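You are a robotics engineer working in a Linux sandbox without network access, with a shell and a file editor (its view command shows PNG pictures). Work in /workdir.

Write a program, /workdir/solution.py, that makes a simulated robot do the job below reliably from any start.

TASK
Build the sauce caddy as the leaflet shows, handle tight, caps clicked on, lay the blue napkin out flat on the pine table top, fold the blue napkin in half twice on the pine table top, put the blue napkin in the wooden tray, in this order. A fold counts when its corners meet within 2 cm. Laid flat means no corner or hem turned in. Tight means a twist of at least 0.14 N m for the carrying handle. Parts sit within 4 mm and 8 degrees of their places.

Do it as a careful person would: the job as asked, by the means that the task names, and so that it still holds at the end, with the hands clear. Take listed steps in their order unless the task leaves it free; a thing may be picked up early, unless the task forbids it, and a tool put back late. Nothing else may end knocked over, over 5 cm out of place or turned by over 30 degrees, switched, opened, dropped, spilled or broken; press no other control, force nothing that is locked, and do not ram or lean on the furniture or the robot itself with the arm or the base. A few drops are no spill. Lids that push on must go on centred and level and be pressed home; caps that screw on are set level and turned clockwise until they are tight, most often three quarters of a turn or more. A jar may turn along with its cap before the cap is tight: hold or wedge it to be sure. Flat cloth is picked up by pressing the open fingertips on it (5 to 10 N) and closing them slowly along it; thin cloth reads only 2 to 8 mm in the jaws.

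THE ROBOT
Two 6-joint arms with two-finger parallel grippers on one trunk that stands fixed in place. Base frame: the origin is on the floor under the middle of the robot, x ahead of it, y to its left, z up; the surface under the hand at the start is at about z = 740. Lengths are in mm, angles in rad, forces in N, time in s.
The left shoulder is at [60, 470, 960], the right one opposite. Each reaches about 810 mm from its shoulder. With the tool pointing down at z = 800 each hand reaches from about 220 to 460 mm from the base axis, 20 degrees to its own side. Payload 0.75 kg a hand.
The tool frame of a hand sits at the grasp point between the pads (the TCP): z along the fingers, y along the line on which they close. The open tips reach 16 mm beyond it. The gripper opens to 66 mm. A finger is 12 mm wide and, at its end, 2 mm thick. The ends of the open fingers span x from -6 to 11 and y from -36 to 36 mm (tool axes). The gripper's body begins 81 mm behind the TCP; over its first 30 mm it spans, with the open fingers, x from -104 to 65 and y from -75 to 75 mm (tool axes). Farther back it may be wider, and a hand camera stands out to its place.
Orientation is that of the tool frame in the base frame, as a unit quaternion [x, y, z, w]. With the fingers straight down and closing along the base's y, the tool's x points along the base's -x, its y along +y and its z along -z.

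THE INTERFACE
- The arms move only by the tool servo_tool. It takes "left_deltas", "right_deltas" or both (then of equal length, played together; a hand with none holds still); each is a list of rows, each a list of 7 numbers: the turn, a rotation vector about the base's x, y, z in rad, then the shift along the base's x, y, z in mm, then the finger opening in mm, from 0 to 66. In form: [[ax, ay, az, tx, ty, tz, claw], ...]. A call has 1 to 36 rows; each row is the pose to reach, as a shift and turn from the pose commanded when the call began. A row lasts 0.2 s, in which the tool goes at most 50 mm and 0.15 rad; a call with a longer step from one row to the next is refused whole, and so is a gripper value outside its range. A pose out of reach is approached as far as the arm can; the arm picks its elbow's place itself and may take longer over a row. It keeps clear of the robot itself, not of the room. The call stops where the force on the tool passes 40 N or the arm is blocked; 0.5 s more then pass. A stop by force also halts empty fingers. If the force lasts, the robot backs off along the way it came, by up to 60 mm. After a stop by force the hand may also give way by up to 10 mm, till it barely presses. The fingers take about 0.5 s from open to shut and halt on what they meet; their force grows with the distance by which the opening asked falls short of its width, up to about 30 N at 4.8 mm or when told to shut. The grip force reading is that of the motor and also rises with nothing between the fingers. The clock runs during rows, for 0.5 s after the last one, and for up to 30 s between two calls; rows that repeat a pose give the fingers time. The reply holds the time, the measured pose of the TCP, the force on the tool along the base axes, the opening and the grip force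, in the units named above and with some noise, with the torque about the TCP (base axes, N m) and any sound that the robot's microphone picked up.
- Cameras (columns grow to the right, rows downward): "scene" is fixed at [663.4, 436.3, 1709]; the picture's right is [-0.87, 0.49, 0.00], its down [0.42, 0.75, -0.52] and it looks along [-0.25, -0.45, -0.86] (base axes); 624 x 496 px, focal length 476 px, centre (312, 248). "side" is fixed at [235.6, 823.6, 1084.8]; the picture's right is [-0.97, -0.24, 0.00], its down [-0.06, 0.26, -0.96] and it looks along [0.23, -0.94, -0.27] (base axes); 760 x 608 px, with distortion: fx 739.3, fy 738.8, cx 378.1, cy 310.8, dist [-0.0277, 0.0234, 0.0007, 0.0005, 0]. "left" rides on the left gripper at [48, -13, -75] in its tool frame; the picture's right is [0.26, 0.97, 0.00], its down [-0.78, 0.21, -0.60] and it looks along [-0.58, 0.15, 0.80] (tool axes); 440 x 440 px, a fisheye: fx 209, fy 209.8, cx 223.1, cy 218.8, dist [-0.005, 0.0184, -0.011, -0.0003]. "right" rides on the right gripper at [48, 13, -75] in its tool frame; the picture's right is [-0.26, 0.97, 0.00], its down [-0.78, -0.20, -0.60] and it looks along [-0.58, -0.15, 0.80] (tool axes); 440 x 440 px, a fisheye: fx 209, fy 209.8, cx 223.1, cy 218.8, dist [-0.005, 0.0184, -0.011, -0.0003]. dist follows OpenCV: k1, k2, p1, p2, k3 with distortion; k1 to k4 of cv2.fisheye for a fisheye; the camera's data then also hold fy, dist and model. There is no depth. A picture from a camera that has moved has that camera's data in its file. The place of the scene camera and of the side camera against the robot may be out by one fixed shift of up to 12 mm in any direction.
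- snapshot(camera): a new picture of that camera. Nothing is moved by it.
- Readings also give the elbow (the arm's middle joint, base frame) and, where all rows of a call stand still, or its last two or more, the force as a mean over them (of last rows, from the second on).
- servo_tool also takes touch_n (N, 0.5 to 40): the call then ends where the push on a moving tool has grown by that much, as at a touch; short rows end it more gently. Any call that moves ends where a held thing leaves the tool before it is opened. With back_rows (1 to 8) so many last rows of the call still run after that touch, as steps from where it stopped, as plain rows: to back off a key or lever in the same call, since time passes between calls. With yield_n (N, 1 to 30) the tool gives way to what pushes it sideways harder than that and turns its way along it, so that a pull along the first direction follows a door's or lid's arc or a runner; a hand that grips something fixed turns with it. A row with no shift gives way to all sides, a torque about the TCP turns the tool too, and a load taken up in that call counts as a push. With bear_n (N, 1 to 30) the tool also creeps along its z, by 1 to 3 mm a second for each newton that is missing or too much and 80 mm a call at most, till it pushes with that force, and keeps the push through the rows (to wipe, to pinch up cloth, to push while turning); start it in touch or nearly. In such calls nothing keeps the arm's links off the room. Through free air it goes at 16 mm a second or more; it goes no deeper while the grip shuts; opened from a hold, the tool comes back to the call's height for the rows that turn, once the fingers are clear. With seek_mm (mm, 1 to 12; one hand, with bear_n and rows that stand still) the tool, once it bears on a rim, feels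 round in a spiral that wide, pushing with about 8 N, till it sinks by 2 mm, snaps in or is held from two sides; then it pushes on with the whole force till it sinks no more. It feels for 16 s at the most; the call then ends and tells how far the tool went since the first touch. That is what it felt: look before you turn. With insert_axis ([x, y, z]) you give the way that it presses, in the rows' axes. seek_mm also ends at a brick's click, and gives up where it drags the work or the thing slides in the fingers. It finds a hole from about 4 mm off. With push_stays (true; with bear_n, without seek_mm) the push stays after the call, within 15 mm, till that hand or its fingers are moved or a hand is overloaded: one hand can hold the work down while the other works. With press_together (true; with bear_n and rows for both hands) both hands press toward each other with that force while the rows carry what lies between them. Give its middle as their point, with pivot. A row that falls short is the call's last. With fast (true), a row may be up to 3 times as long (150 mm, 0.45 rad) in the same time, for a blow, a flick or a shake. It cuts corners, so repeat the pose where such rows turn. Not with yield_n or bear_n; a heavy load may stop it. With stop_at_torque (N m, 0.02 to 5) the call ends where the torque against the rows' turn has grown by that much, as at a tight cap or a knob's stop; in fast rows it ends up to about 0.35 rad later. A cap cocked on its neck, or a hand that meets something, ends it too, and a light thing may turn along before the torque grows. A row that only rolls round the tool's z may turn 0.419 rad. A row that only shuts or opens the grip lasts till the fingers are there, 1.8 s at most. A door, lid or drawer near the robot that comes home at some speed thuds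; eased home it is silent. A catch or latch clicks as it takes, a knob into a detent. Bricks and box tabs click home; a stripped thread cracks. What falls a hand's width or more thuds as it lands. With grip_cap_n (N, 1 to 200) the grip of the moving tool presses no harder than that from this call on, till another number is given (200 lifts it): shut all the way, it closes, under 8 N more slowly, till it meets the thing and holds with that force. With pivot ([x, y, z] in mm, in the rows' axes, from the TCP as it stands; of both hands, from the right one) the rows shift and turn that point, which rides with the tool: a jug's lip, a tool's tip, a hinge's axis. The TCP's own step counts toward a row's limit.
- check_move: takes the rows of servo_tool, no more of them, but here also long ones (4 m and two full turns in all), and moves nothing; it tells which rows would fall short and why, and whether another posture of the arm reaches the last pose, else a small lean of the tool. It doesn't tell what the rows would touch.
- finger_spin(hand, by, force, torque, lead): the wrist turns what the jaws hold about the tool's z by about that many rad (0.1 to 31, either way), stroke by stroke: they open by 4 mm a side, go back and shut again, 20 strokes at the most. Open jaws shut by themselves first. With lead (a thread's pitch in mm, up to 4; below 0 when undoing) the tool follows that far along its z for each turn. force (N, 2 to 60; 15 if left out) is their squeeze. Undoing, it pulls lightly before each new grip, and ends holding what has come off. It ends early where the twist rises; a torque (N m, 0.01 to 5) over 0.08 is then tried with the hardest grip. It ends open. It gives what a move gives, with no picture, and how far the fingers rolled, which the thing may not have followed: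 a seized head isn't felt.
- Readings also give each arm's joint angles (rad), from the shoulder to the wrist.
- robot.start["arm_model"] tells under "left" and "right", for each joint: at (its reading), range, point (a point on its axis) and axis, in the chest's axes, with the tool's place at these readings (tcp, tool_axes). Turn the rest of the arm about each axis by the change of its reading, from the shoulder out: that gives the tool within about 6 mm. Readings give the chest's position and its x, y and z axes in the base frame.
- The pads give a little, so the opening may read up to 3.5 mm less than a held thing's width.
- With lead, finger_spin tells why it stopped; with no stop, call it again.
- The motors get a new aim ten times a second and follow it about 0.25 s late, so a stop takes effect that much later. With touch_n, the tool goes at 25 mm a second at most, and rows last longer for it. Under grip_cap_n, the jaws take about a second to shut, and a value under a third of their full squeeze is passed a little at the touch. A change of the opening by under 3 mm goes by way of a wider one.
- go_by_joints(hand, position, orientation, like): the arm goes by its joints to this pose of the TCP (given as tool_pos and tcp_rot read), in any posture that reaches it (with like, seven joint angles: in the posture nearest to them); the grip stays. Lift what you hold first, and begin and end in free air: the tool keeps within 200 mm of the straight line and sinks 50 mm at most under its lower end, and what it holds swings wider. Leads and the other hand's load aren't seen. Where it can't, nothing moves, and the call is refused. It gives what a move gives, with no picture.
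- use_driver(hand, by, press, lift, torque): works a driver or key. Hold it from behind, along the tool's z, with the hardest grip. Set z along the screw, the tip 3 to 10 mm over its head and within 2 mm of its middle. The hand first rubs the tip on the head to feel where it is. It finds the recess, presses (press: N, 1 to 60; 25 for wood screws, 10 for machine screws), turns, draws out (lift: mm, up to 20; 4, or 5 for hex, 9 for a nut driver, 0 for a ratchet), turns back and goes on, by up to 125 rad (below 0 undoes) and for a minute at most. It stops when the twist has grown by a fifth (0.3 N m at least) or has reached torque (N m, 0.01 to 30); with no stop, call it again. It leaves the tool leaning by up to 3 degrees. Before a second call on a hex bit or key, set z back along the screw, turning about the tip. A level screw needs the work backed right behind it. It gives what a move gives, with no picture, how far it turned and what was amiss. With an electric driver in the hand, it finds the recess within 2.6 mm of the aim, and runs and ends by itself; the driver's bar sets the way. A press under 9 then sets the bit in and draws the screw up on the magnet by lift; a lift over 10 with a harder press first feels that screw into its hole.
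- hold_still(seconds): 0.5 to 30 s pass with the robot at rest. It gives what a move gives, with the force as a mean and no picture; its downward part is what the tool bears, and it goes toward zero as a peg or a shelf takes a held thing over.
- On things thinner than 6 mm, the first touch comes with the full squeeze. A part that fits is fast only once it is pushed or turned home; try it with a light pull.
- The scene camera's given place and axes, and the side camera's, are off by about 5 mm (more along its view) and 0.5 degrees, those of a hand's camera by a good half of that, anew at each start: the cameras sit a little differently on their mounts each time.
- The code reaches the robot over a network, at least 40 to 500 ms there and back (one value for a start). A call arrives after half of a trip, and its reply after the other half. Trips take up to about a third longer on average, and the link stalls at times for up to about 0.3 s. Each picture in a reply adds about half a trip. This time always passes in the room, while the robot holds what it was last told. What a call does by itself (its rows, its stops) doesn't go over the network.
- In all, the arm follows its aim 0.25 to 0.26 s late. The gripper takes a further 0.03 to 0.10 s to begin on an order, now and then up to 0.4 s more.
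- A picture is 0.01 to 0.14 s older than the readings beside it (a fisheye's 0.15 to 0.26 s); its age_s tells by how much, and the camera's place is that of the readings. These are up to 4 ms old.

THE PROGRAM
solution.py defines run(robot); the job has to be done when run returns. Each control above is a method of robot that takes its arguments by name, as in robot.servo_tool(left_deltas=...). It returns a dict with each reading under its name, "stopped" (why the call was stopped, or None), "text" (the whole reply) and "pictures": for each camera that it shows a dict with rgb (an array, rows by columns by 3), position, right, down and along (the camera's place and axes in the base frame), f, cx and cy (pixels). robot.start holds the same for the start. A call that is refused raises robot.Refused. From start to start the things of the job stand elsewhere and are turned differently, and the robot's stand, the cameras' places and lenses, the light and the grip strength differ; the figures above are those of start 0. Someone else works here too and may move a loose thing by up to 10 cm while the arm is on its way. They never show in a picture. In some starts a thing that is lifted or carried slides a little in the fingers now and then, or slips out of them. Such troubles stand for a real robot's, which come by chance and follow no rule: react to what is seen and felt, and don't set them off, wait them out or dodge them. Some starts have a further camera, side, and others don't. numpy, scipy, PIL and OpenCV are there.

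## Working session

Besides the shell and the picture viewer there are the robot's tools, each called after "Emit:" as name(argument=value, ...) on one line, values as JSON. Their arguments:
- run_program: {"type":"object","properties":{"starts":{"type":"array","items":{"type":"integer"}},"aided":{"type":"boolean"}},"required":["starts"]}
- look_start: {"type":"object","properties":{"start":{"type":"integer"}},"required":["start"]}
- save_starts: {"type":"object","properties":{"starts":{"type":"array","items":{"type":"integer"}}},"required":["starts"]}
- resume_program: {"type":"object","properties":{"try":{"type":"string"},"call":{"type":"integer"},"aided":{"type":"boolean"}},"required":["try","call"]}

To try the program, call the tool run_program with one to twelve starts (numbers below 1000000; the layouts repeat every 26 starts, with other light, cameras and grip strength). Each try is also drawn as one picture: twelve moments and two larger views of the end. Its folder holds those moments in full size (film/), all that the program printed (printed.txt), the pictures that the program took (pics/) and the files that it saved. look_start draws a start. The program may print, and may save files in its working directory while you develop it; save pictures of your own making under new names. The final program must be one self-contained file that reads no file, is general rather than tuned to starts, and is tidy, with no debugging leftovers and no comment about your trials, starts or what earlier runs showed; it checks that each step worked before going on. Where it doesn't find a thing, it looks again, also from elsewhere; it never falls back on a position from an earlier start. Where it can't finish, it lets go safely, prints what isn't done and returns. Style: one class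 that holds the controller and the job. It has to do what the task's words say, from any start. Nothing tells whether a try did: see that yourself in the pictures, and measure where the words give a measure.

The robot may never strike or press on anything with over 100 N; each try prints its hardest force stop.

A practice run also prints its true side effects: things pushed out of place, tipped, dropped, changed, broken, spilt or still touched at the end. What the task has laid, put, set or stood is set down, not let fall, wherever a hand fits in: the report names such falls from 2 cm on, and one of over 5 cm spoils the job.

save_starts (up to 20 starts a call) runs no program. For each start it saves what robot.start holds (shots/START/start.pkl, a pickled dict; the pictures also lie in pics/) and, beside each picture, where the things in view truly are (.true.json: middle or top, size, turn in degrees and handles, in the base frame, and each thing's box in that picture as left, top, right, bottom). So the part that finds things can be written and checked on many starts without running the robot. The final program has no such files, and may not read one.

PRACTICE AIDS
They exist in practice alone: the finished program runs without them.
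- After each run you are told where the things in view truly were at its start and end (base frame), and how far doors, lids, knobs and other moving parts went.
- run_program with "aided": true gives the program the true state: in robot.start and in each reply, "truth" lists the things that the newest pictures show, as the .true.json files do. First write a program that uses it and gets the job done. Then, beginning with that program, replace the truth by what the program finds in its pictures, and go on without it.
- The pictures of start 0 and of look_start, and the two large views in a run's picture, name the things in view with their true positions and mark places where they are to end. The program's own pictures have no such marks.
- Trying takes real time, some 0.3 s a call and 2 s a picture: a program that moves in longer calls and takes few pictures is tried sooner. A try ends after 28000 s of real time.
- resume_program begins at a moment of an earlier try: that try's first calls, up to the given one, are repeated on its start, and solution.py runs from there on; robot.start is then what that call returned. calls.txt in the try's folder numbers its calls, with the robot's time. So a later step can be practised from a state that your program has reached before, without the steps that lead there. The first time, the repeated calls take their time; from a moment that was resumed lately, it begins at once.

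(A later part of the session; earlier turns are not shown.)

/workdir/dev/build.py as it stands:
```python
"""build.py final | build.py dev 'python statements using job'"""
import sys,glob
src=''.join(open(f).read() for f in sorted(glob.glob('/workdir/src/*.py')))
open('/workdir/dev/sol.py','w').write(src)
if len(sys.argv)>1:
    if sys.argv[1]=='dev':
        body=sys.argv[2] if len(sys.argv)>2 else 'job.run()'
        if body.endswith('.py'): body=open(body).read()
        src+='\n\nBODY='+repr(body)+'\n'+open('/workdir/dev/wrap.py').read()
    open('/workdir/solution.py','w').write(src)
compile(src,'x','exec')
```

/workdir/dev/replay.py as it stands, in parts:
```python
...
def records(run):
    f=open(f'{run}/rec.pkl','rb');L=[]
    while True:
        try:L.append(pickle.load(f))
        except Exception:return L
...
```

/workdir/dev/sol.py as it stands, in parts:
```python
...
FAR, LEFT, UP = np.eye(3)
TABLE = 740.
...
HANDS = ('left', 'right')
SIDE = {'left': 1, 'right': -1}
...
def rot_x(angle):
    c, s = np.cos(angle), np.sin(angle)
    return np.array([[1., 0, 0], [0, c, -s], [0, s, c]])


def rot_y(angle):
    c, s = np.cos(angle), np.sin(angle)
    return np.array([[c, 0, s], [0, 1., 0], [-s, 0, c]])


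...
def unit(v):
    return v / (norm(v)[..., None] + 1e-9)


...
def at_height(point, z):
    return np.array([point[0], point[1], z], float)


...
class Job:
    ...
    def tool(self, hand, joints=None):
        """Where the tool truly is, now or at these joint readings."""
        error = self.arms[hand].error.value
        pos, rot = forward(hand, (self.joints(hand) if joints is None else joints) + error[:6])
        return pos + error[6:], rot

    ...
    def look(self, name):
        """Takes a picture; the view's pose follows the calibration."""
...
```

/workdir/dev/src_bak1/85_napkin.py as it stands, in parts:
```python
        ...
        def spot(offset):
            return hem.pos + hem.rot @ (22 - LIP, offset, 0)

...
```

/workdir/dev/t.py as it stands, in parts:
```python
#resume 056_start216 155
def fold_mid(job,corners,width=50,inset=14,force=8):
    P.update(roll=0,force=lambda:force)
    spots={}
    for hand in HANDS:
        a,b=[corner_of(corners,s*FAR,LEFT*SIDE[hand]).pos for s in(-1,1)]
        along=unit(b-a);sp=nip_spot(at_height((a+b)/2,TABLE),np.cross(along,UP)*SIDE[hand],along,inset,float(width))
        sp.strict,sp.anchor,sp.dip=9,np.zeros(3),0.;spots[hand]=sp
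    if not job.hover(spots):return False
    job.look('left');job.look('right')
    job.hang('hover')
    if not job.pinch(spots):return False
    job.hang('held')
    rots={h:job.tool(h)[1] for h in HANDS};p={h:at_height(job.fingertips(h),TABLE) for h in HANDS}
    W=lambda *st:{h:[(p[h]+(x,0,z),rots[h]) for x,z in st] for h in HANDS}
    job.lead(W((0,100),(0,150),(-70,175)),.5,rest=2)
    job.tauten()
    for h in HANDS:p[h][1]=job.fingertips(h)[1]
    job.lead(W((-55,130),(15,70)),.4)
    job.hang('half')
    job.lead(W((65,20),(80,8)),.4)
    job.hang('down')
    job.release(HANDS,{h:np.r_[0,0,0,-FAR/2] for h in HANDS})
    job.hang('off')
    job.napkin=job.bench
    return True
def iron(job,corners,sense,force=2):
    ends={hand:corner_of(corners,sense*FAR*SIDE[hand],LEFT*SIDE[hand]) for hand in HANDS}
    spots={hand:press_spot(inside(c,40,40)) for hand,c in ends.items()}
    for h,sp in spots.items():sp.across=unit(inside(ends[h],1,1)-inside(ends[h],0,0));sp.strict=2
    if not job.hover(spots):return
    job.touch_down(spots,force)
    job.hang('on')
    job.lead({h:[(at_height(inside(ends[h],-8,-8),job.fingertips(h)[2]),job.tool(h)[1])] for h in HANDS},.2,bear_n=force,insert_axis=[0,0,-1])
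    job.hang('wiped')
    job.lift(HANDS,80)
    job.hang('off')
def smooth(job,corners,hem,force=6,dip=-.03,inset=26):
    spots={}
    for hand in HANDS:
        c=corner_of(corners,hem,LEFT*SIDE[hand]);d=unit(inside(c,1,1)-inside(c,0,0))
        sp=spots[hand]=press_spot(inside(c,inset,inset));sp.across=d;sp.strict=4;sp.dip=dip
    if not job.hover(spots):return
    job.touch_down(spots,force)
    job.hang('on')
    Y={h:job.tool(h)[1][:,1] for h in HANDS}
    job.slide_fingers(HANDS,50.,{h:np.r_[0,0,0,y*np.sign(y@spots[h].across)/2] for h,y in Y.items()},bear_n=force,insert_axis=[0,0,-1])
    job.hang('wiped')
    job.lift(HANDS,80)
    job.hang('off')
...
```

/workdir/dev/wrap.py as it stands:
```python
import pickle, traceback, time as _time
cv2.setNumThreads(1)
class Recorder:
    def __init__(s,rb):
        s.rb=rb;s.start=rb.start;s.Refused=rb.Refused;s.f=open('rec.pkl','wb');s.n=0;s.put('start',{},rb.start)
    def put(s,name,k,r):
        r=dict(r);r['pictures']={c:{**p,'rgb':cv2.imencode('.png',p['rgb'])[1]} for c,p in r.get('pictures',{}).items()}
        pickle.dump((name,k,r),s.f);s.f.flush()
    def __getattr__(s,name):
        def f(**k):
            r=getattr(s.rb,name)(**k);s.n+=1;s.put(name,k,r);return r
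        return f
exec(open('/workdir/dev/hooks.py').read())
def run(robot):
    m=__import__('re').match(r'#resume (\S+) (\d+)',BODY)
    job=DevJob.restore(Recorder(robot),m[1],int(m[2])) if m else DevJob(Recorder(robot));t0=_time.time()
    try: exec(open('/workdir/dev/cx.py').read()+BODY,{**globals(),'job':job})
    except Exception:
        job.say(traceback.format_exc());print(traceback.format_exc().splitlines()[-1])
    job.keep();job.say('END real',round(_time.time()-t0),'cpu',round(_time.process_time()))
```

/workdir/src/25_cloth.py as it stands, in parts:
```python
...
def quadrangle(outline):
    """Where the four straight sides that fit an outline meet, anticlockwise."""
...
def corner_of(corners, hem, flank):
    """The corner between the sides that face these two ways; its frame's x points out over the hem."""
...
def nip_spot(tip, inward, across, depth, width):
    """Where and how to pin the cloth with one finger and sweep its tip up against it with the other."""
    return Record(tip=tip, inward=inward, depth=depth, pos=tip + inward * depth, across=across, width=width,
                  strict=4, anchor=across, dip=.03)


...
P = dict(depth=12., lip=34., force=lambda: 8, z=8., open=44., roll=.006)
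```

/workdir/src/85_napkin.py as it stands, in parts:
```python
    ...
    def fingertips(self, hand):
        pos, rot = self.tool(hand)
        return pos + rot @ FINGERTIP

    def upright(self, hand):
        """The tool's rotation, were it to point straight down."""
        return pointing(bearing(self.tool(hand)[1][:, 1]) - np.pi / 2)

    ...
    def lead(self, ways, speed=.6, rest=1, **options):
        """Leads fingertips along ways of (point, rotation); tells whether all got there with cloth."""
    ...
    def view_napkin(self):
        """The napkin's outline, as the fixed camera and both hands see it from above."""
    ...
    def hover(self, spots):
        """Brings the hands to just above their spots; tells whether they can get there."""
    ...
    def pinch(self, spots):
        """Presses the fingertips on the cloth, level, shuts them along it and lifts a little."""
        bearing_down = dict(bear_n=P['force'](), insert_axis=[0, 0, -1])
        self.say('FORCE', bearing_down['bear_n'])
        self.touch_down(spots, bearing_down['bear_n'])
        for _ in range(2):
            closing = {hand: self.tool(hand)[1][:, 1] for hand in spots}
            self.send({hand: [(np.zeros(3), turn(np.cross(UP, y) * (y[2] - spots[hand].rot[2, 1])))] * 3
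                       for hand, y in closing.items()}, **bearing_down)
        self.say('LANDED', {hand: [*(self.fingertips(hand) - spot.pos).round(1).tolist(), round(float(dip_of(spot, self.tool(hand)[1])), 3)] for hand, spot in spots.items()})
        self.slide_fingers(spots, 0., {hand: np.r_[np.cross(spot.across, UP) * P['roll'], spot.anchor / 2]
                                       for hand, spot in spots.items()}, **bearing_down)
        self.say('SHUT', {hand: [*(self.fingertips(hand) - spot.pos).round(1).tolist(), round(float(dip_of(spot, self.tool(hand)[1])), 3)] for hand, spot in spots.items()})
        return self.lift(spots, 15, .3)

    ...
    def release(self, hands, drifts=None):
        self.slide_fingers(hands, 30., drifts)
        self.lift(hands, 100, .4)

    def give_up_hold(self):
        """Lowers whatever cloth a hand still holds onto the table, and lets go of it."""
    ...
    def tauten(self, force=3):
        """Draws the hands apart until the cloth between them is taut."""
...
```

View /workdir/v/a.png

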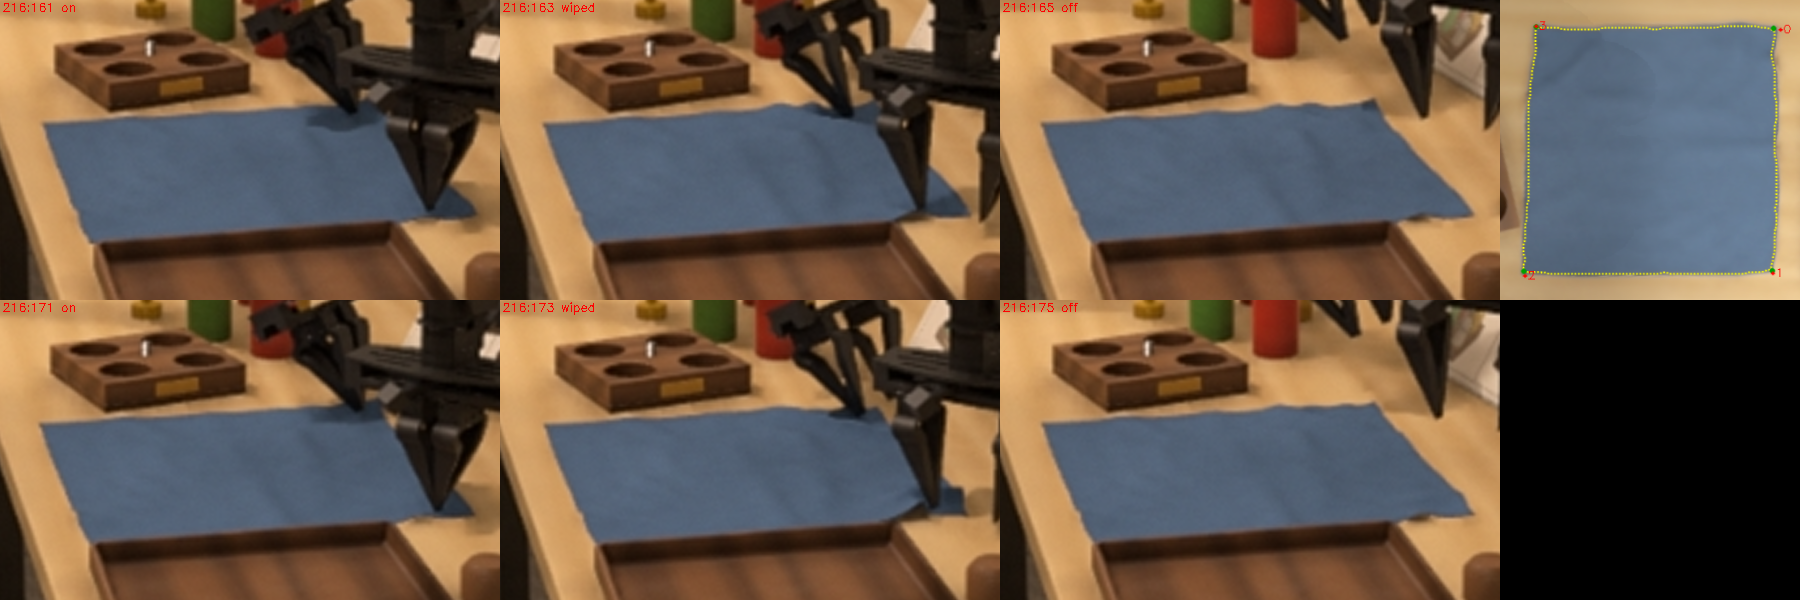

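```bash
cd /workdir/dev; cat ed.py; python3 - <<'E'
import re
p='../src/85_napkin.py';s=open(p).read()
s=s.replace("np.cross(spot.across, UP) * P['roll']","np.cross(spot.across, UP) * spot.roll");open(p,'w').write(s)
p='../src/25_cloth.py';s=open(p).read()
s=s.replace("strict=4, anchor=across, dip=.03)","strict=4, anchor=across, dip=.03, roll=P['roll'])");open(p,'w').write(s)
s=open('x3.py').read()
a=s.index('def fold_mid');b=s.index('def iron');c=s.index('def smooth')
s='''def fold_mid(job,corners,kinds,width=50,inset=14,nip=(-8,22)):
    spots={};up={}
    for hand,kind in zip(HANDS,kinds):
        a,b=[corner_of(corners,s*FAR,LEFT*SIDE[hand]).pos for s in(-1,1)]
        along=unit(b-a);inward=np.cross(along,UP)*SIDE[hand];m=at_height((a+b)/2,TABLE)
        if kind=='g':
            sp=nip_spot(m,inward,along,inset,float(width));sp.anchor,sp.dip,sp.roll=np.zeros(3),0.,0.;up[hand]=width/2-3
        else:
            sp=nip_spot(m,inward,inward,sum(nip)/2,float(nip[1]-nip[0]));sp.roll=.2/sp.width;up[hand]=0
        sp.strict=19;spots[hand]=sp
    if not job.hover(spots):return False
    job.look('left');job.look('right')
    job.hang('hover')
    if not job.pinch(spots):return False
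    job.hang('held')
    rots={h:job.tool(h)[1] for h in HANDS};p={h:at_height(job.fingertips(h),TABLE) for h in HANDS}
    for h,k in zip(HANDS,kinds):
        if k=='e':rots[h]=rot_x(-.6*SIDE[h])@job.upright(h)
    W=lambda *st:{h:[(p[h]+(x-up[h]*np.sin(a),0,z-up[h]*np.cos(a)),rots[h]) for x,z,a in st] for h in HANDS}
    job.lead(W((0,60,0),(0,170,0),(-70,197,0)),.5,rest=2)
    job.tauten()
    for h in HANDS:p[h][1]=job.fingertips(h)[1]
    job.lead(W((-55,152,0),(22,90,.3)),.4)
    job.hang('half')
    job.lead(W((85,28,1.2),(102,8,1.57)),.4)
    job.hang('down')
    job.release(HANDS,{h:np.r_[0,0,0,-FAR/2 if k=='g' else -LEFT*SIDE[h]/2] for h,k in zip(HANDS,kinds)})
    job.hang('off')
    job.napkin=job.bench
    return True
'''+s[c:]
open('x3.py','w').write(s)
E
(echo "#resume 064_start216 207"; cat x3.py; cat <<'E'
c=np.array([[570.,-134,742],[574,7,742],[277,3,742],[278,-141,742]])
fold_mid(job,c,'ge');job.give_up_hold();c=quadrangle(job.view_napkin())
E
) > t.py; python3 build.py dev t.py
```

```text
import glob
def rep(a,b,n=1):
    fs=[f for f in glob.glob('/workdir/src/*.py') if a in open(f).read()]
    assert len(fs)==1,(fs,a[:80]);s=open(fs[0]).read();assert n==0 or s.count(a)==n,(s.count(a),a[:80])
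    open(fs[0],'w').write(s.replace(a,b))
def span(a,z,b):
    """replace from the start of a up to (not including) z"""
    fs=[f for f in glob.glob('/workdir/src/*.py') if a in open(f).read()]
    assert len(fs)==1,(fs,a[:80]);s=open(fs[0]).read();assert s.count(a)==1,a
    i=s.index(a);k=len(s) if z is None else s.index(z,i+len(a))
    open(fs[0],'w').write(s[:i]+b+s[k:])
def fn(b):
    """replace the function or method of the same name"""
    import re
    m=re.search(r'^( *)def (\w+)\(',b,re.M);ind,name=m.groups();a=f'\n{ind}def {name}('
    fs=[f for f in glob.glob('/workdir/src/*.py') if a in open(f).read()];assert len(fs)==1,(fs,name)
    s=open(fs[0]).read();i=s.index(a)+1
    e=re.search(r'\n\n+(?= {0,%d}\S)|\n*\Z'%len(ind),s[i:])
    open(fs[0],'w').write(s[:i]+b.strip('\n')+s[i+e.start():])
```

Emit:
resume_program(try="064_start216", call=207, aided=true)

```text
start 216: the program ran to its end; ended at 438 s after 27 calls; force stops 0; side effects: none; picture: runs/071_start216/film.png
truly, at the start (base frame, mm): sauce caddy middle [387.0, 189.0, 760.0], turned 14.0 degrees; red squeeze bottle middle [521.0, 262.0, 787.0], turned -5.0 degrees; yellow squeeze bottle middle [565.0, 385.0, 787.0], turned -21.0 degrees; green squeeze bottle middle [473.0, 333.0, 787.0], turned -176.0 degrees; salt shaker middle [587.0, -340.0, 778.0], turned 22.0 degrees; carrying handle middle [523.0, -261.0, 811.0], turned -173.0 degrees; red nozzle cap middle [544.0, 456.0, 756.0], turned 23.0 degrees; yellow nozzle cap middle [427.0, 426.0, 756.0], turned -20.0 degrees; green nozzle cap middle [573.0, -16.0, 756.0], turned -116.0 degrees; blue napkin middle [447.0, -52.0, 761.0], its own corners [[450.0, -18.0, 741.0], [419.0, -131.0, 742.0], [411.0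, -1.0, 741.0], [507.0, 41.0, 740.0]], 19% lying open; pine table top top [590.0, 0.0, 740.0], turned 90.0 degrees; tray top [377.0, -354.0, 745.0], turned -91.0 degrees; wooden tray middle [377.0, -354.0, 751.0], turned -91.0 degrees
truly, at the end (base frame, mm): sauce caddy middle [387.0, 193.0, 760.0], turned 13.0 degrees; red squeeze bottle middle [521.0, 262.0, 787.0], turned -5.0 degrees; yellow squeeze bottle middle [565.0, 385.0, 787.0], turned -21.0 degrees; green squeeze bottle middle [473.0, 333.0, 787.0], turned -176.0 degrees; salt shaker middle [587.0, -340.0, 778.0], turned 22.0 degrees; carrying handle middle [429.0, -625.0, 811.0], turned 141.0 degrees; red nozzle cap middle [544.0, 456.0, 756.0], turned 23.0 degrees; yellow nozzle cap middle [427.0, 426.0, 756.0], turned -20.0 degrees; green nozzle cap middle [554.0, -627.0, 756.0], turned -99.0 degrees; blue napkin middle [459.0, -51.0, 751.0], its own corners [[419.0, -113.0, 741.0], [451.0, -132.0, 752.0], [385.0, -128.0, 741.0], [371.0, -78.0, 744.0]], 29% lying open; pine table top top [590.0, 0.0, 740.0], turned 90.0 degrees; tray top [377.0, -354.0, 745.0], turned -91.0 degrees; wooden tray middle [377.0, -354.0, 751.0], turned -91.0 degrees; leaflet middle [765.0, 45.0, 873.0], turned -82.0 degrees
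```

```bash
cd /workdir/dev; MM=400 ./ff 71
```

```text
212 t396 HANG hover [[572, -137, 741], [560, -125, 742], [274, -140, 745], [280, -142, 741]] [('10', 17), ('32', 7)] tips [425.  -9. 787.] [ 423. -129.  786.] span 119.6 Fy 1.7 1.4 g 49.7 30.0
217 t405 LANDED {'left': [4.8, -5.2, 5.2, 0.002], 'right': [1.7, 1.4, 0.6, 0.034]}
218 t410 SHUT {'left': [7.6, -6.9, 5.4, 0.005], 'right': [6.1, 17.3, 1.2, 0.221]}
220 t411 HANG held [[571, -120, 741], [558, -108, 742], [281, -118, 747], [287, -120, 741]] [('10', 18), ('32', 9)] tips [428. -10. 746.] [ 428. -115.  756.] span 105.2 Fy -3.4 3.0 g 2.0 1.2
223 t420 HANG taut [[385, -109, 776], [369, -132, 823], [319, -153, 826], [326, -79, 767]] [('10', 55), ('21', 54), ('30', 67)] tips [350.   3. 916.] [ 353. -110.  937.] span 114.7 Fy -5.8 4.5 g 2.0 1.2
225 t424 HANG half [[397, -118, 741], [432, -129, 753], [358, -134, 741], [330, -77, 741]] [('10', 39), ('20', 42), ('32', 64)] tips [446.   5. 809.] [ 451. -108.  829.] span 115.0 Fy 1.3 -0.3 g 2.0 1.2
227 t427 HANG down [[415, -111, 741], [449, -127, 752], [382, -123, 741], [369, -74, 750]] [('10', 39), ('20', 35), ('21', 68), ('30', 60), ('32', 51)] tips [511.   3. 750.] [ 531. -109.  750.] span 114.0 Fy 2.
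230 t433 HANG off [[419, -113, 741], [451, -132, 752], [385, -128, 741], [371, -78, 744]] [('10', 39), ('20', 37), ('21', 67), ('30', 59), ('32', 52)] tips [527.   7. 844.] [ 534. -128.  849.] span 135.6 Fy -0.
234 t437 NAP view [[419, -113, 741], [451, -132, 752], [385, -128, 741], [371, -78, 744]] open 29 772.0 [('10', 39), ('20', 37), ('21', 67), ('30', 59), ('32', 52)]
```

View /workdir/v/a.png

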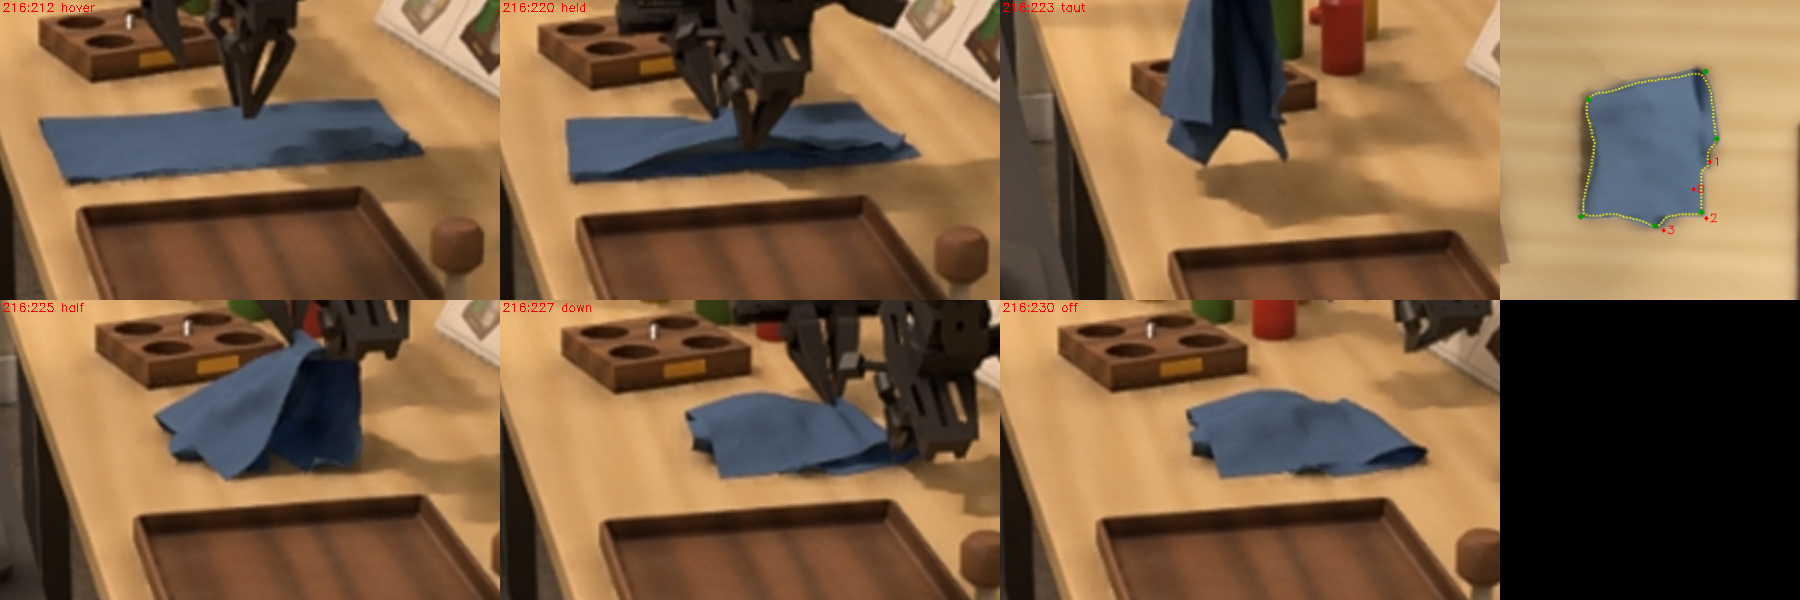

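```bash
cd /workdir/dev; (echo "#resume 064_start216 207"; cat x3.py; cat <<'E'
c=np.array([[564.,-134,742],[570,7,742],[273,3,742],[275,-141,742]])
P.update(force=lambda:10)
fold_mid(job,c,'gg',64,10);job.give_up_hold();c=quadrangle(job.view_napkin())
E
) > t.py; python3 build.py dev t.py
```

```text
(no output)
```

Emit:
resume_program(try="064_start216", call=207, aided=true)

```text
start 216: the program ran to its end; ended at 439 s after 27 calls; force stops 0; side effects: none; picture: runs/072_start216/film.png
truly, at the start (base frame, mm): sauce caddy middle [387.0, 189.0, 760.0], turned 14.0 degrees; red squeeze bottle middle [521.0, 262.0, 787.0], turned -5.0 degrees; yellow squeeze bottle middle [565.0, 385.0, 787.0], turned -21.0 degrees; green squeeze bottle middle [473.0, 333.0, 787.0], turned -176.0 degrees; salt shaker middle [587.0, -340.0, 778.0], turned 22.0 degrees; carrying handle middle [523.0, -261.0, 811.0], turned -173.0 degrees; red nozzle cap middle [544.0, 456.0, 756.0], turned 23.0 degrees; yellow nozzle cap middle [427.0, 426.0, 756.0], turned -20.0 degrees; green nozzle cap middle [573.0, -16.0, 756.0], turned -116.0 degrees; blue napkin middle [447.0, -52.0, 761.0], its own corners [[450.0, -18.0, 741.0], [419.0, -131.0, 742.0], [411.0, -1.0, 741.0], [507.0, 41.0, 740.0]], 19% lying open; pine table top top [590.0, 0.0, 740.0], turned 90.0 degrees; tray top [377.0, -354.0, 745.0], turned -91.0 degrees; wooden tray middle [377.0, -354.0, 751.0], turned -91.0 degrees
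truly, at the end (base frame, mm): sauce caddy middle [387.0, 193.0, 760.0], turned 13.0 degrees; red squeeze bottle middle [521.0, 262.0, 787.0], turned -5.0 degrees; yellow squeeze bottle middle [565.0, 385.0, 787.0], turned -21.0 degrees; green squeeze bottle middle [473.0, 333.0, 787.0], turned -176.0 degrees; salt shaker middle [587.0, -340.0, 778.0], turned 22.0 degrees; carrying handle middle [429.0, -625.0, 811.0], turned 141.0 degrees; red nozzle cap middle [544.0, 456.0, 756.0], turned 23.0 degrees; yellow nozzle cap middle [427.0, 426.0, 756.0], turned -20.0 degrees; green nozzle cap middle [554.0, -627.0, 756.0], turned -99.0 degrees; blue napkin middle [458.0, -66.0, 745.0], its own corners [[394.0, -131.0, 743.0], [415.0, -135.0, 746.0], [378.0, -131.0, 745.0], [378.0, -125.0, 741.0]], 25% lying open; pine table top top [590.0, 0.0, 740.0], turned 90.0 degrees; tray top [377.0, -354.0, 745.0], turned -91.0 degrees; wooden tray middle [377.0, -354.0, 751.0], turned -91.0 degrees; leaflet middle [765.0, 45.0, 873.0], turned -82.0 degrees
```

```bash
cd /workdir/dev; MM=400 ./ff 72
```

```text
212 t395 HANG hover [[572, -137, 741], [560, -125, 742], [274, -140, 745], [280, -142, 741]] [('10', 17), ('32', 7)] tips [421.  -5. 789.] [ 419. -128.  787.] span 122.3 Fy 1.6 -0.7 g 65.5 66.0
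217 t404 LANDED {'left': [5.8, -6.2, 5.2, 0.003], 'right': [5.2, 4.9, 4.0, 0.006]}
218 t414 SHUT {'left': [8.3, -7.9, 5.2, 0.007], 'right': [6.0, 6.9, 4.0, 0.005]}
220 t416 HANG held [[528, -147, 741], [523, -131, 742], [306, -143, 746], [312, -144, 741]] [('10', 17), ('32', 8)] tips [424.  -6. 745.] [ 420. -125.  752.] span 118.4 Fy -2.8 2.1 g 2.4 2.7
223 t423 HANG taut [[352, -139, 794], [358, -126, 804], [335, -136, 789], [353, -131, 791]] [('10', 17), ('20', 18), ('21', 29), ('30', 9), ('31', 15), ('32', 19)] tips [346.  -0. 907.] [ 346. -123.  908.] span
225 t427 HANG half [[381, -135, 746], [408, -131, 752], [355, -130, 741], [364, -123, 741]] [('10', 28), ('20', 27), ('21', 54), ('30', 21), ('31', 46), ('32', 11)] tips [438.  -0. 803.] [ 434. -122.  800.] spa
227 t430 HANG down [[392, -129, 743], [413, -132, 747], [373, -129, 746], [374, -121, 741]] [('10', 22), ('20', 19), ('21', 40), ('30', 20), ('31', 41), ('32', 9)] tips [497.  -2. 749.] [ 493. -123.  749.] span
230 t435 HANG off [[394, -131, 743], [415, -135, 746], [378, -131, 745], [378, -125, 741]] [('10', 22), ('20', 16), ('21', 37), ('30', 17), ('31', 39), ('32', 7)] tips [515.   5. 844.] [ 509. -128.  847.] span 
234 t438 NAP view [[394, -131, 743], [415, -135, 746], [378, -131, 745], [378, -125, 741]] open 25 768.0 [('10', 22), ('20', 16), ('21', 37), ('30', 17), ('31', 39), ('32', 7)]
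```

View /workdir/v/a.png

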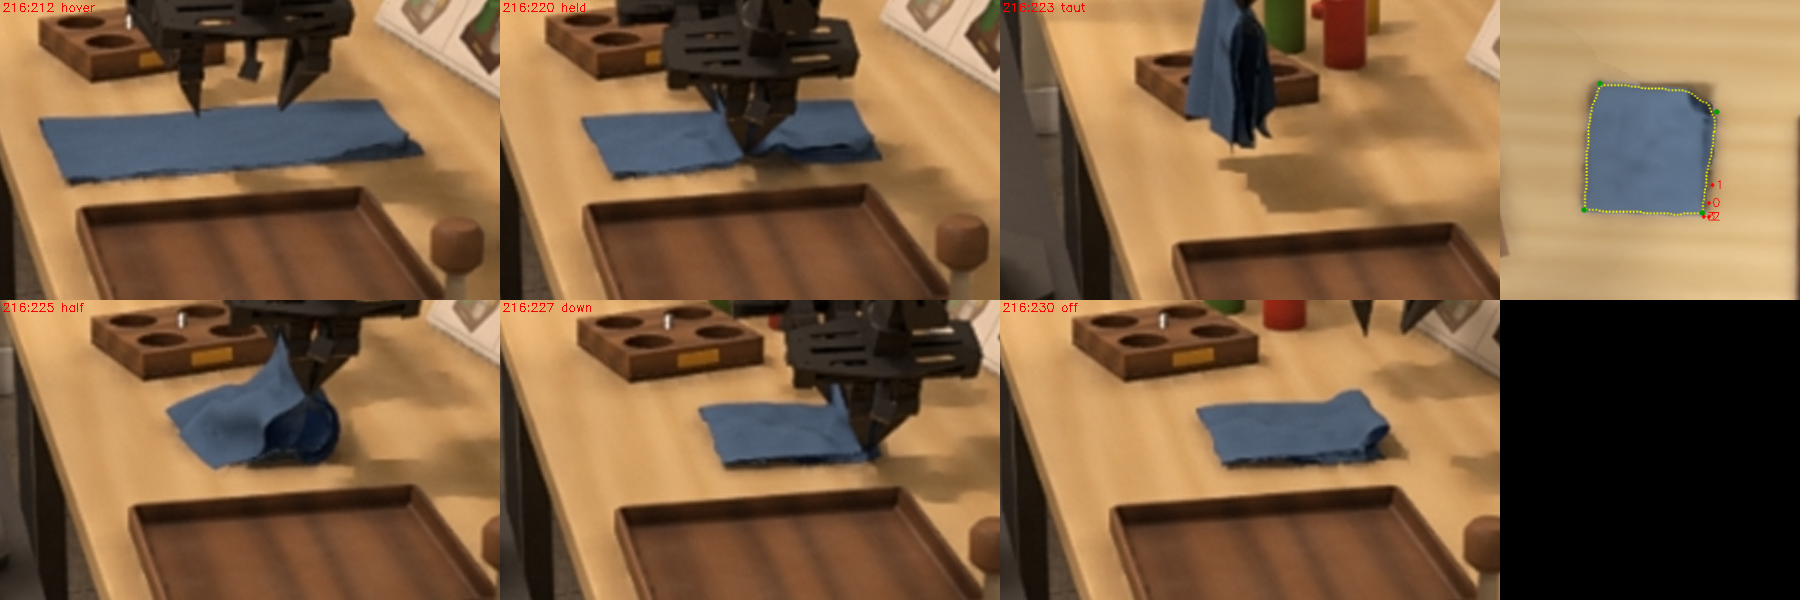

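```bash
cd /workdir/dev; python3 - <<'E'
s=open('x3.py').read()
a=s.index('    for h,k in zip(HANDS,kinds):');b=s.index("    job.hang('off')")
s=s[:a]+'''    W=lambda *st:{h:[(p[h]+(x,0,z),rot_y(-a)@rots[h]) for x,z,a in st] for h in HANDS}
    job.lead(W((0,60,0),(20,140,0),(130,160,.1)),.5,rest=2)
    job.tauten()
    for h in HANDS:p[h][1]=job.fingertips(h)[1]
    job.lead(W((120,120,.3),(40,70,.7)),.4)
    job.hang('half')
    job.lead(W((-40,30,.75),(-70,14,.65)),.4)
    job.hang('down')
    job.release(HANDS,{h:np.r_[0,0,0,rot_y(-.65)@-FAR/2] for h in HANDS})
'''+s[b:]
open('x3.py','w').write(s)
E
(echo "#resume 064_start216 207"; cat x3.py; cat <<'E'
c=np.array([[564.,-134,742],[570,7,742],[273,3,742],[275,-141,742]])
P.update(force=lambda:10)
fold_mid(job,c,'gg',64,10);job.give_up_hold();c=quadrangle(job.view_napkin())
E
) > t.py; python3 build.py dev t.py
```

```text
(no output)
```

Emit:
resume_program(try="064_start216", call=207, aided=true)

```text
start 216: the program ran to its end; ended at 439 s after 27 calls; force stops 0; side effects: none; picture: runs/073_start216/film.png
truly, at the start (base frame, mm): sauce caddy middle [387.0, 189.0, 760.0], turned 14.0 degrees; red squeeze bottle middle [521.0, 262.0, 787.0], turned -5.0 degrees; yellow squeeze bottle middle [565.0, 385.0, 787.0], turned -21.0 degrees; green squeeze bottle middle [473.0, 333.0, 787.0], turned -176.0 degrees; salt shaker middle [587.0, -340.0, 778.0], turned 22.0 degrees; carrying handle middle [523.0, -261.0, 811.0], turned -173.0 degrees; red nozzle cap middle [544.0, 456.0, 756.0], turned 23.0 degrees; yellow nozzle cap middle [427.0, 426.0, 756.0], turned -20.0 degrees; green nozzle cap middle [573.0, -16.0, 756.0], turned -116.0 degrees; blue napkin middle [447.0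, -52.0, 761.0], its own corners [[450.0, -18.0, 741.0], [419.0, -131.0, 742.0], [411.0, -1.0, 741.0], [507.0, 41.0, 740.0]], 19% lying open; pine table top top [590.0, 0.0, 740.0], turned 90.0 degrees; tray top [377.0, -354.0, 745.0], turned -91.0 degrees; wooden tray middle [377.0, -354.0, 751.0], turned -91.0 degrees
truly, at the end (base frame, mm): sauce caddy middle [387.0, 193.0, 760.0], turned 13.0 degrees; red squeeze bottle middle [521.0, 262.0, 787.0], turned -5.0 degrees; yellow squeeze bottle middle [565.0, 385.0, 787.0], turned -21.0 degrees; green squeeze bottle middle [473.0, 333.0, 787.0], turned -176.0 degrees; salt shaker middle [587.0, -340.0, 778.0], turned 22.0 degrees; carrying handle middle [429.0, -625.0, 811.0], turned 141.0 degrees; red nozzle cap middle [544.0, 456.0, 756.0], turned 23.0 degrees; yellow nozzle cap middle [427.0, 426.0, 756.0], turned -20.0 degrees; green nozzle cap middle [554.0, -627.0, 756.0], turned -99.0 degrees; blue napkin middle [484.0, -71.0, 746.0], its own corners [[553.0, -131.0, 741.0], [551.0, -122.0, 744.0], [544.0, -127.0, 741.0], [552.0, -123.0, 742.0]], 21% lying open; pine table top top [590.0, 0.0, 740.0], turned 90.0 degrees; tray top [377.0, -354.0, 745.0], turned -91.0 degrees; wooden tray middle [377.0, -354.0, 751.0], turned -91.0 degrees; leaflet middle [765.0, 45.0, 873.0], turned -82.0 degrees
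```

```bash
cd /workdir/dev; MM=400 ./ff 73
```

```text
212 t395 HANG hover [[572, -137, 741], [560, -125, 742], [274, -140, 745], [280, -142, 741]] [('10', 17), ('32', 7)] tips [421.  -6. 789.] [ 420. -128.  789.] span 121.8 Fy 1.2 -0.2 g 65.5 66.0
217 t404 LANDED {'left': [5.3, -6.1, 5.1, 0.002], 'right': [4.8, 4.3, 4.2, 0.005]}
218 t414 SHUT {'left': [7.4, -7.9, 5.1, 0.012], 'right': [10.4, 5.3, 4.1, 0.014]}
220 t416 HANG held [[528, -148, 741], [523, -131, 742], [303, -133, 744], [307, -133, 741]] [('10', 18), ('32', 5)] tips [425.  -6. 745.] [ 421. -126.  752.] span 119.6 Fy -3.9 2.3 g 2.5 2.8
223 t424 HANG taut [[549, -146, 782], [556, -132, 791], [535, -145, 778], [550, -140, 781]] [('10', 18), ('20', 15), ('21', 28), ('30', 6), ('31', 14), ('32', 16)] tips [544.   3. 881.] [ 545. -120.  896.] span
225 t428 HANG half [[541, -129, 741], [534, -116, 744], [531, -121, 741], [540, -121, 741]] [('10', 15), ('20', 13), ('21', 7), ('30', 8), ('31', 8), ('32', 9)] tips [480.   6. 836.] [ 474. -118.  824.] span 12
227 t429 HANG down [[535, -130, 741], [527, -117, 744], [527, -124, 741], [535, -122, 741]] [('10', 16), ('20', 10), ('21', 8), ('30', 8), ('31', 10), ('32', 8)] tips [478.   6. 837.] [ 472. -117.  829.] span 1
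230 t435 HANG off [[553, -131, 741], [551, -122, 744], [544, -127, 741], [552, -123, 742]] [('10', 10), ('20', 10), ('21', 9), ('30', 8), ('31', 2), ('32', 9)] tips [495.   8. 961.] [ 487. -121.  950.] span 129
234 t438 NAP view [[553, -131, 741], [551, -122, 744], [544, -127, 741], [552, -123, 742]] open 21 772.0 [('10', 10), ('20', 10), ('21', 9), ('30', 8), ('31', 2), ('32', 9)]
```

View /workdir/v/a.png

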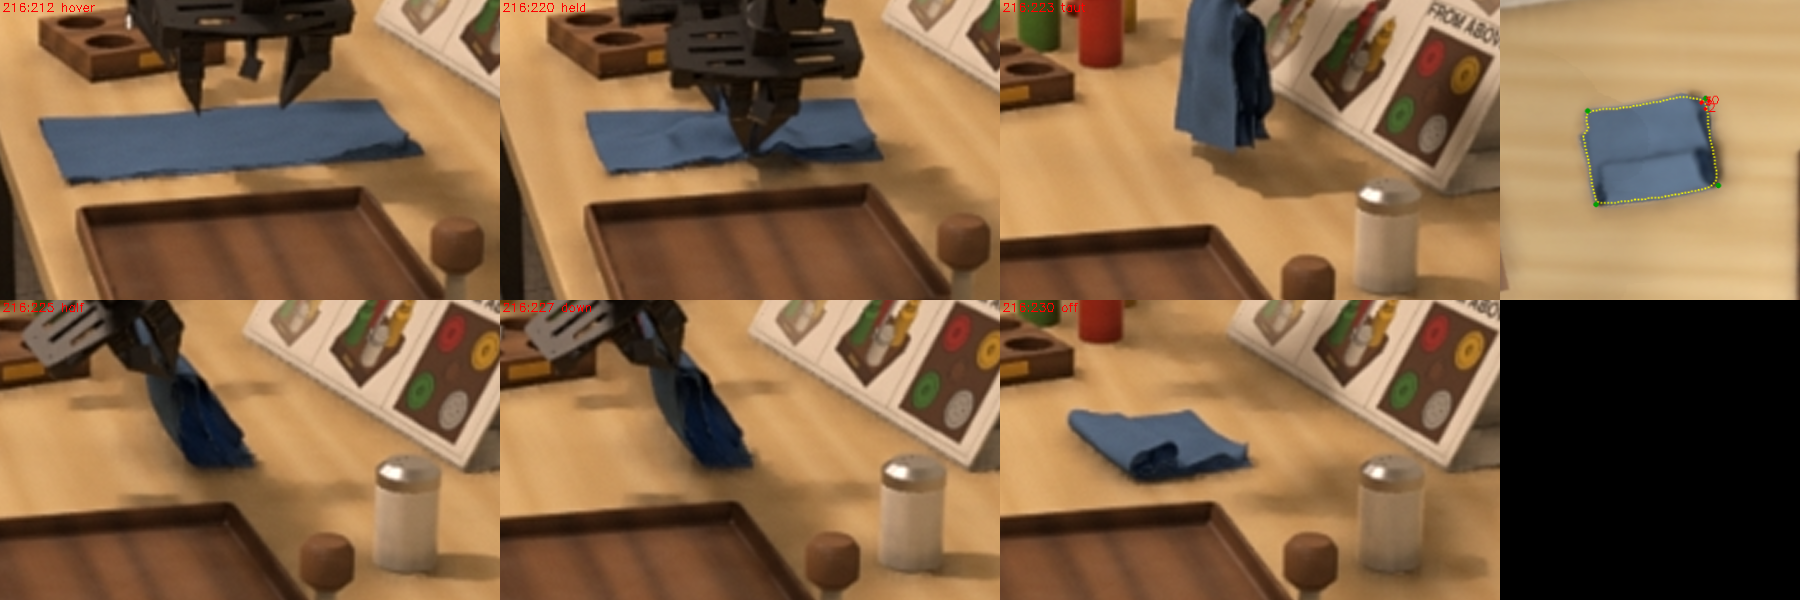

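```bash
cd /workdir/dev; grep "  <" ../runs/073_start216/log.txt | cut -c1-400; cat > j.py <<'E'
from replay import *
L=records('/workdir/runs/'+sys.argv[1])
for i in map(int,sys.argv[2:]):
    r=L[i][2];print(i,L[i][0],r['left_joint angles'],r['right_joint angles'],r['left_tool_pos'],r['right_tool_pos'])
    for h in('left','right'):print('   ',Rotation.from_quat(r[h+'_tcp_rot']).as_matrix().T.round(2).tolist())
E
python3 j.py 073_start216 11 16 18; python3 j.py 068_start216 11; cat ../src/70_planning.py
```

```text
224 t428   < servo_tool {}  ['left hand out of reach, approached as far as the arm can: row 13 (row 13: joint 6 at its end (1 is at the shoulder); short by 5.0 mm and 0.017 rad)', 'right hand out of reach, approached as far as the arm can: row 13 (row 13: joint 6 at its end (1 is at the shoulder); short by 5.0 mm and 0.017 rad)']
226 t429   < servo_tool {}  ['left hand out of reach, approached as far as the arm can: row 2 (row 2: joint 6 at its end (1 is at the shoulder); short by 5.0 mm and 0.017 rad)', 'right hand out of reach, approached as far as the arm can: row 2 (row 2: joint 6 at its end (1 is at the shoulder); short by 4.0 mm and 0.017 rad)']
11 servo_tool [0.764, 0.899, 0.0, 1.368, 1.019, 0.579, -1.623] [0.599, 0.696, 0.0, 1.7, 0.74, 0.607, -1.662] [424.3, -7.7, 756.2] [422.1, -129.8, 754.0]
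    [[0.02, 0.76, -0.65], [1.0, -0.01, 0.02], [0.01, -0.65, -0.76]]
    [[0.1, -0.88, -0.46], [-1.0, -0.09, -0.03], [-0.01, 0.46, -0.89]]
11 servo_tool [0.757, 0.805, 0.0, 1.396, 0.314, 0.782, -1.103] [0.688, 0.695, 0.0, 1.593, -0.044, 0.857, -0.873] [419.5, 70.6, 757.3] [421.8, -181.2, 755.5]
    [[0.08, 0.96, -0.28], [1.0, -0.08, 0.0], [-0.02, -0.28, -0.96]]
    [[0.02, -1.0, 0.03], [-1.0, -0.02, -0.02], [0.02, -0.03, -1.0]]
    # ------------------------------------------------------------ planning

    def arm_spheres(self, hand, track, gap=None):
        """Spheres that cover the arm and its load, for each set of joint angles."""
        arm = self.arms[hand]
        body = hand_spheres(hand, self.gap(hand) if gap is None else gap)
        for thing in self.carried(hand) if gap is None else ():
            pos, rot = compose(invert(self.tool(hand)), (thing.pos, thing.rot))
            spheres = thing_spheres(thing)
            body = np.vstack([body, np.c_[spheres[:, :3] @ rot.T + pos, spheres[:, 3]]])
        centres = []
        for q in track:
            elbow, wrist, rot = arm_frames(hand, q + arm.error.value[:6])
            centres.append(np.vstack([(body[:, :3] + UP * HAND_LENGTH) @ rot.T + wrist,
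                                      np.linspace(elbow, wrist, 6)]))
        return np.array(centres) + arm.error.value[6:], np.r_[body[:, 3], [48] * 6]

    def clearance(self, hand, track, gap=None, ignore=()):
        """How far the arm keeps from everything; given a gap, as if empty and the other parked."""
        centres, radii = self.arm_spheres(hand, track, gap)
        room = centres[..., 2] - TABLE + np.where(radii < 8, 30, 0)
        room = np.minimum(room, norm((centres - SHOULDER[hand])[..., :2]) - 90
                          + 3 * np.maximum(centres[..., 2] - SHOULDER[hand][2], 0))
        room = np.minimum(room, block_distance(centres[..., ::2] - STAND))
        skipped = [thing.name for thing in (*ignore, *self.carried(hand))]
        for thing in self.things.values():
            if thing.pos is not None and thing.name not in skipped:
                room = np.minimum(room, distance_to(thing, centres))
        if len(self.heap):
            room = np.minimum(room, KDTree(self.heap).query(centres, distance_upper_bound=120)[0] - 4)
        if gap is None:
            others, sizes = self.arm_spheres(OTHER[hand], [self.joints(OTHER[hand])])
            for centre, size in zip(others[0][sizes > 10], sizes[sizes > 10]):
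                room = np.minimum(room, norm(centres - centre) - size - 10)
        return (room - radii).min(1)

    def apart(self, tracks):
        """How far the arms keep from each other on tracks that they follow together."""
        if len(tracks) < 2:
            return np.inf
        (a, size_a), (b, size_b) = [self.arm_spheres(hand, track[::-2], OPEN) for hand, track in tracks.items()]
        return (norm(a[:, :, None] - b[:, None]) - size_a[:, None] - size_b).min()

    def swing_to(self, poses, **options):
        """Swings one arm or both to their poses, on a way as wide as keeps them apart."""
        direct = {hand: self.swing(hand, pose) for hand, pose in poses.items()}
        bow = np.outer(np.sin(np.linspace(0, np.pi, 25)).clip(0) ** .7, np.eye(6)[0])
        choices = [{hand: list(track - width * bow) for hand, track in direct.items()} for width in (0, .1, .2, .3)]
        self.follow(max(choices, key=lambda tracks: min(round(self.apart(tracks), 0), 40)), **options)

    def awkwardness(self, hand, poses, gap, headroom=0., ignore=()):
        """A cost for each pose, which is come at from above; infinite where it can't be taken."""
        joints = np.array([[self.joints_for(hand, raised(pose, height))
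                            for height in np.linspace(0, headroom, 3 if headroom else 1)]
                           for pose in poses])
        cost = np.full(len(poses), np.inf)
        fine = within_limits(joints).all(1)
        if fine.any():
            q = joints[fine]
            room = self.clearance(hand, q.reshape(-1, 6), gap, ignore).reshape(len(q), -1).min(1)
            cost[fine] = (np.where(room > 1, 4 * np.exp(-room.clip(0) / 8), np.inf)
                          + 1.5 * ramp(q[:, :, 2].min(1), 1.1, .5) ** 2 + 1.5 * ramp(abs(q[:, 0, 4]), .6, 0) ** 2
                          + ramp(q[:, 0, 1], 1.1, 1.2) + .3 * q[:, 0, 3] ** 2 + .04 * q[:, 0, 5] ** 2)
        return cost

    def overhead(self, hand, pose, z):
        """The pose raised to a height, and drawn in as far as the arm's reach demands."""
        pos = at_height(pose[0], max(z, pose[0][2]))
        least_bend = JOINT_LOW[2] - .05 + .4 * ramp(pos[2] - pose[0][2], 60, 120)
        for _ in range(20):
            if self.joints_for(hand, (pos, pose[1]))[2] > least_bend:
                break
            pos = pos + 12 * unit((SHOULDER[hand] - pos) * (1, 1, 0))
        return pos, pose[1]

    def travel(self, hand, pose, speed=1.):
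        for _ in range(4):
            self.follow({hand: self.way_to(hand, pose)}, speed, rest=2)
            if norm(self.tool(hand)[0] - pose[0]) < 30:
                return
        raise RuntimeError(f'the {hand} arm does not get to where it is sent')

    def way_to(self, hand, pose):
        """A track to a pose in free air that keeps clear of everything."""
        ways = []
        for z in (0, 880, 920, 960, 1000, 1050, 1100, 1160):
            track = self.line(hand, [self.overhead(hand, self.tool(hand), z)])
            top = self.joints_for(hand, self.overhead(hand, pose, z))
            track += list(np.linspace(track[-1], top, 30)) + self.line(hand, [pose], top)
            room = self.clearance(hand, track)
            ways.append((min(room[12:44].min(), 30), -z, track))
            if ways[-1][0] == 30:
                break
        return max(ways)[2]

    def park(self, hand):
        if norm(self.tool(hand)[0] - self.rest_pose(hand)[0]) > 40:
            self.travel(hand, self.rest_pose(hand))

    def best_grasp(self, hand, thing, pose, tilt, gap, ignore=()):
        """The cost and heading of the best grasp at this tilt, were the thing at this pose."""
        headings = bearing((pose[0] - SHOULDER[hand]) @ pose[1]) * (pose[1][2, 2] > .9) + np.arange(24) * np.pi / 12
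        cost = self.awkwardness(hand, [grasp_on(thing, pose, heading, tilt) for heading in headings],
                                gap, HOVER, [thing, *ignore])
        return cost.min(), headings[cost.argmin()]

    def grasp_costs(self, hand, thing, pose, play, tilts=TILTS):
        gap = min(OPEN, grasp_of(thing)[2] + play)
        return np.array([self.best_grasp(hand, thing, pose, tilt, gap, self.mates(thing, pose))[0]
                         + (.5 if tilt >= 0 else 1.5) * abs(tilt) for tilt in tilts])

    def mates(self, thing, pose):
        """The part that the thing is joined to, if the pose is its seat."""
        return [thing.base] if norm(pose[0] - self.seat(thing)[0]) < 1 else []

    def viewpoint(self, target, places):
        """The hand and pose, with the camera at one of the places, from which to see a point best."""
        options = []
        for hand in self.empty_hands():
            poses, penalties = [], []
            for place, heading, tilt in product(places, np.arange(12) * np.pi / 6, (0, .35, .7)):
                rot = pointing(heading, tilt)
                off_axis = np.arccos(unit(target - place) @ rot[:, 2])
                if off_axis < .3 or (off_axis < .75 and -.3 < unit(target - place) @ rot[:, 0] < .05):
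                    poses.append((place - rot @ self.cameras[hand].mount[0], rot))
                    penalties.append(off_axis + norm(target - place) / 300
                                     + norm(place - self.tool(hand)[0]) / 1500)
            if poses:
                cost = self.awkwardness(hand, [raised(pose, -20) for pose in poses], OPEN, 20) + penalties
                options.append((cost.min(), hand, poses[cost.argmin()]))
        cost, hand, pose = min(options, default=(np.inf, None, None))
        return (hand, pose) if np.isfinite(cost) else None

    def look_at(self, target, places):
        """The views of a point from the best of the places: one, or none if no hand gets there."""
        found = self.viewpoint(target, places)
        if not found:
            return []
        hand, pose = found
        self.park(OTHER[hand])
        self.arms[hand].gap = OPEN
        self.travel(hand, pose)
        return [self.look(hand)]
Traceback (most recent call last):
  File "/workdir/dev/j.py", line 4, in <module>
    r=L[i][2];print(i,L[i][0],r['left_joint angles'],r['right_joint angles'],r['left_tool_pos'],r['right_tool_pos'])
                              ~^^^^^^^^^^^^^^^^^^^^^
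KeyError: 'left_joint angles'
```

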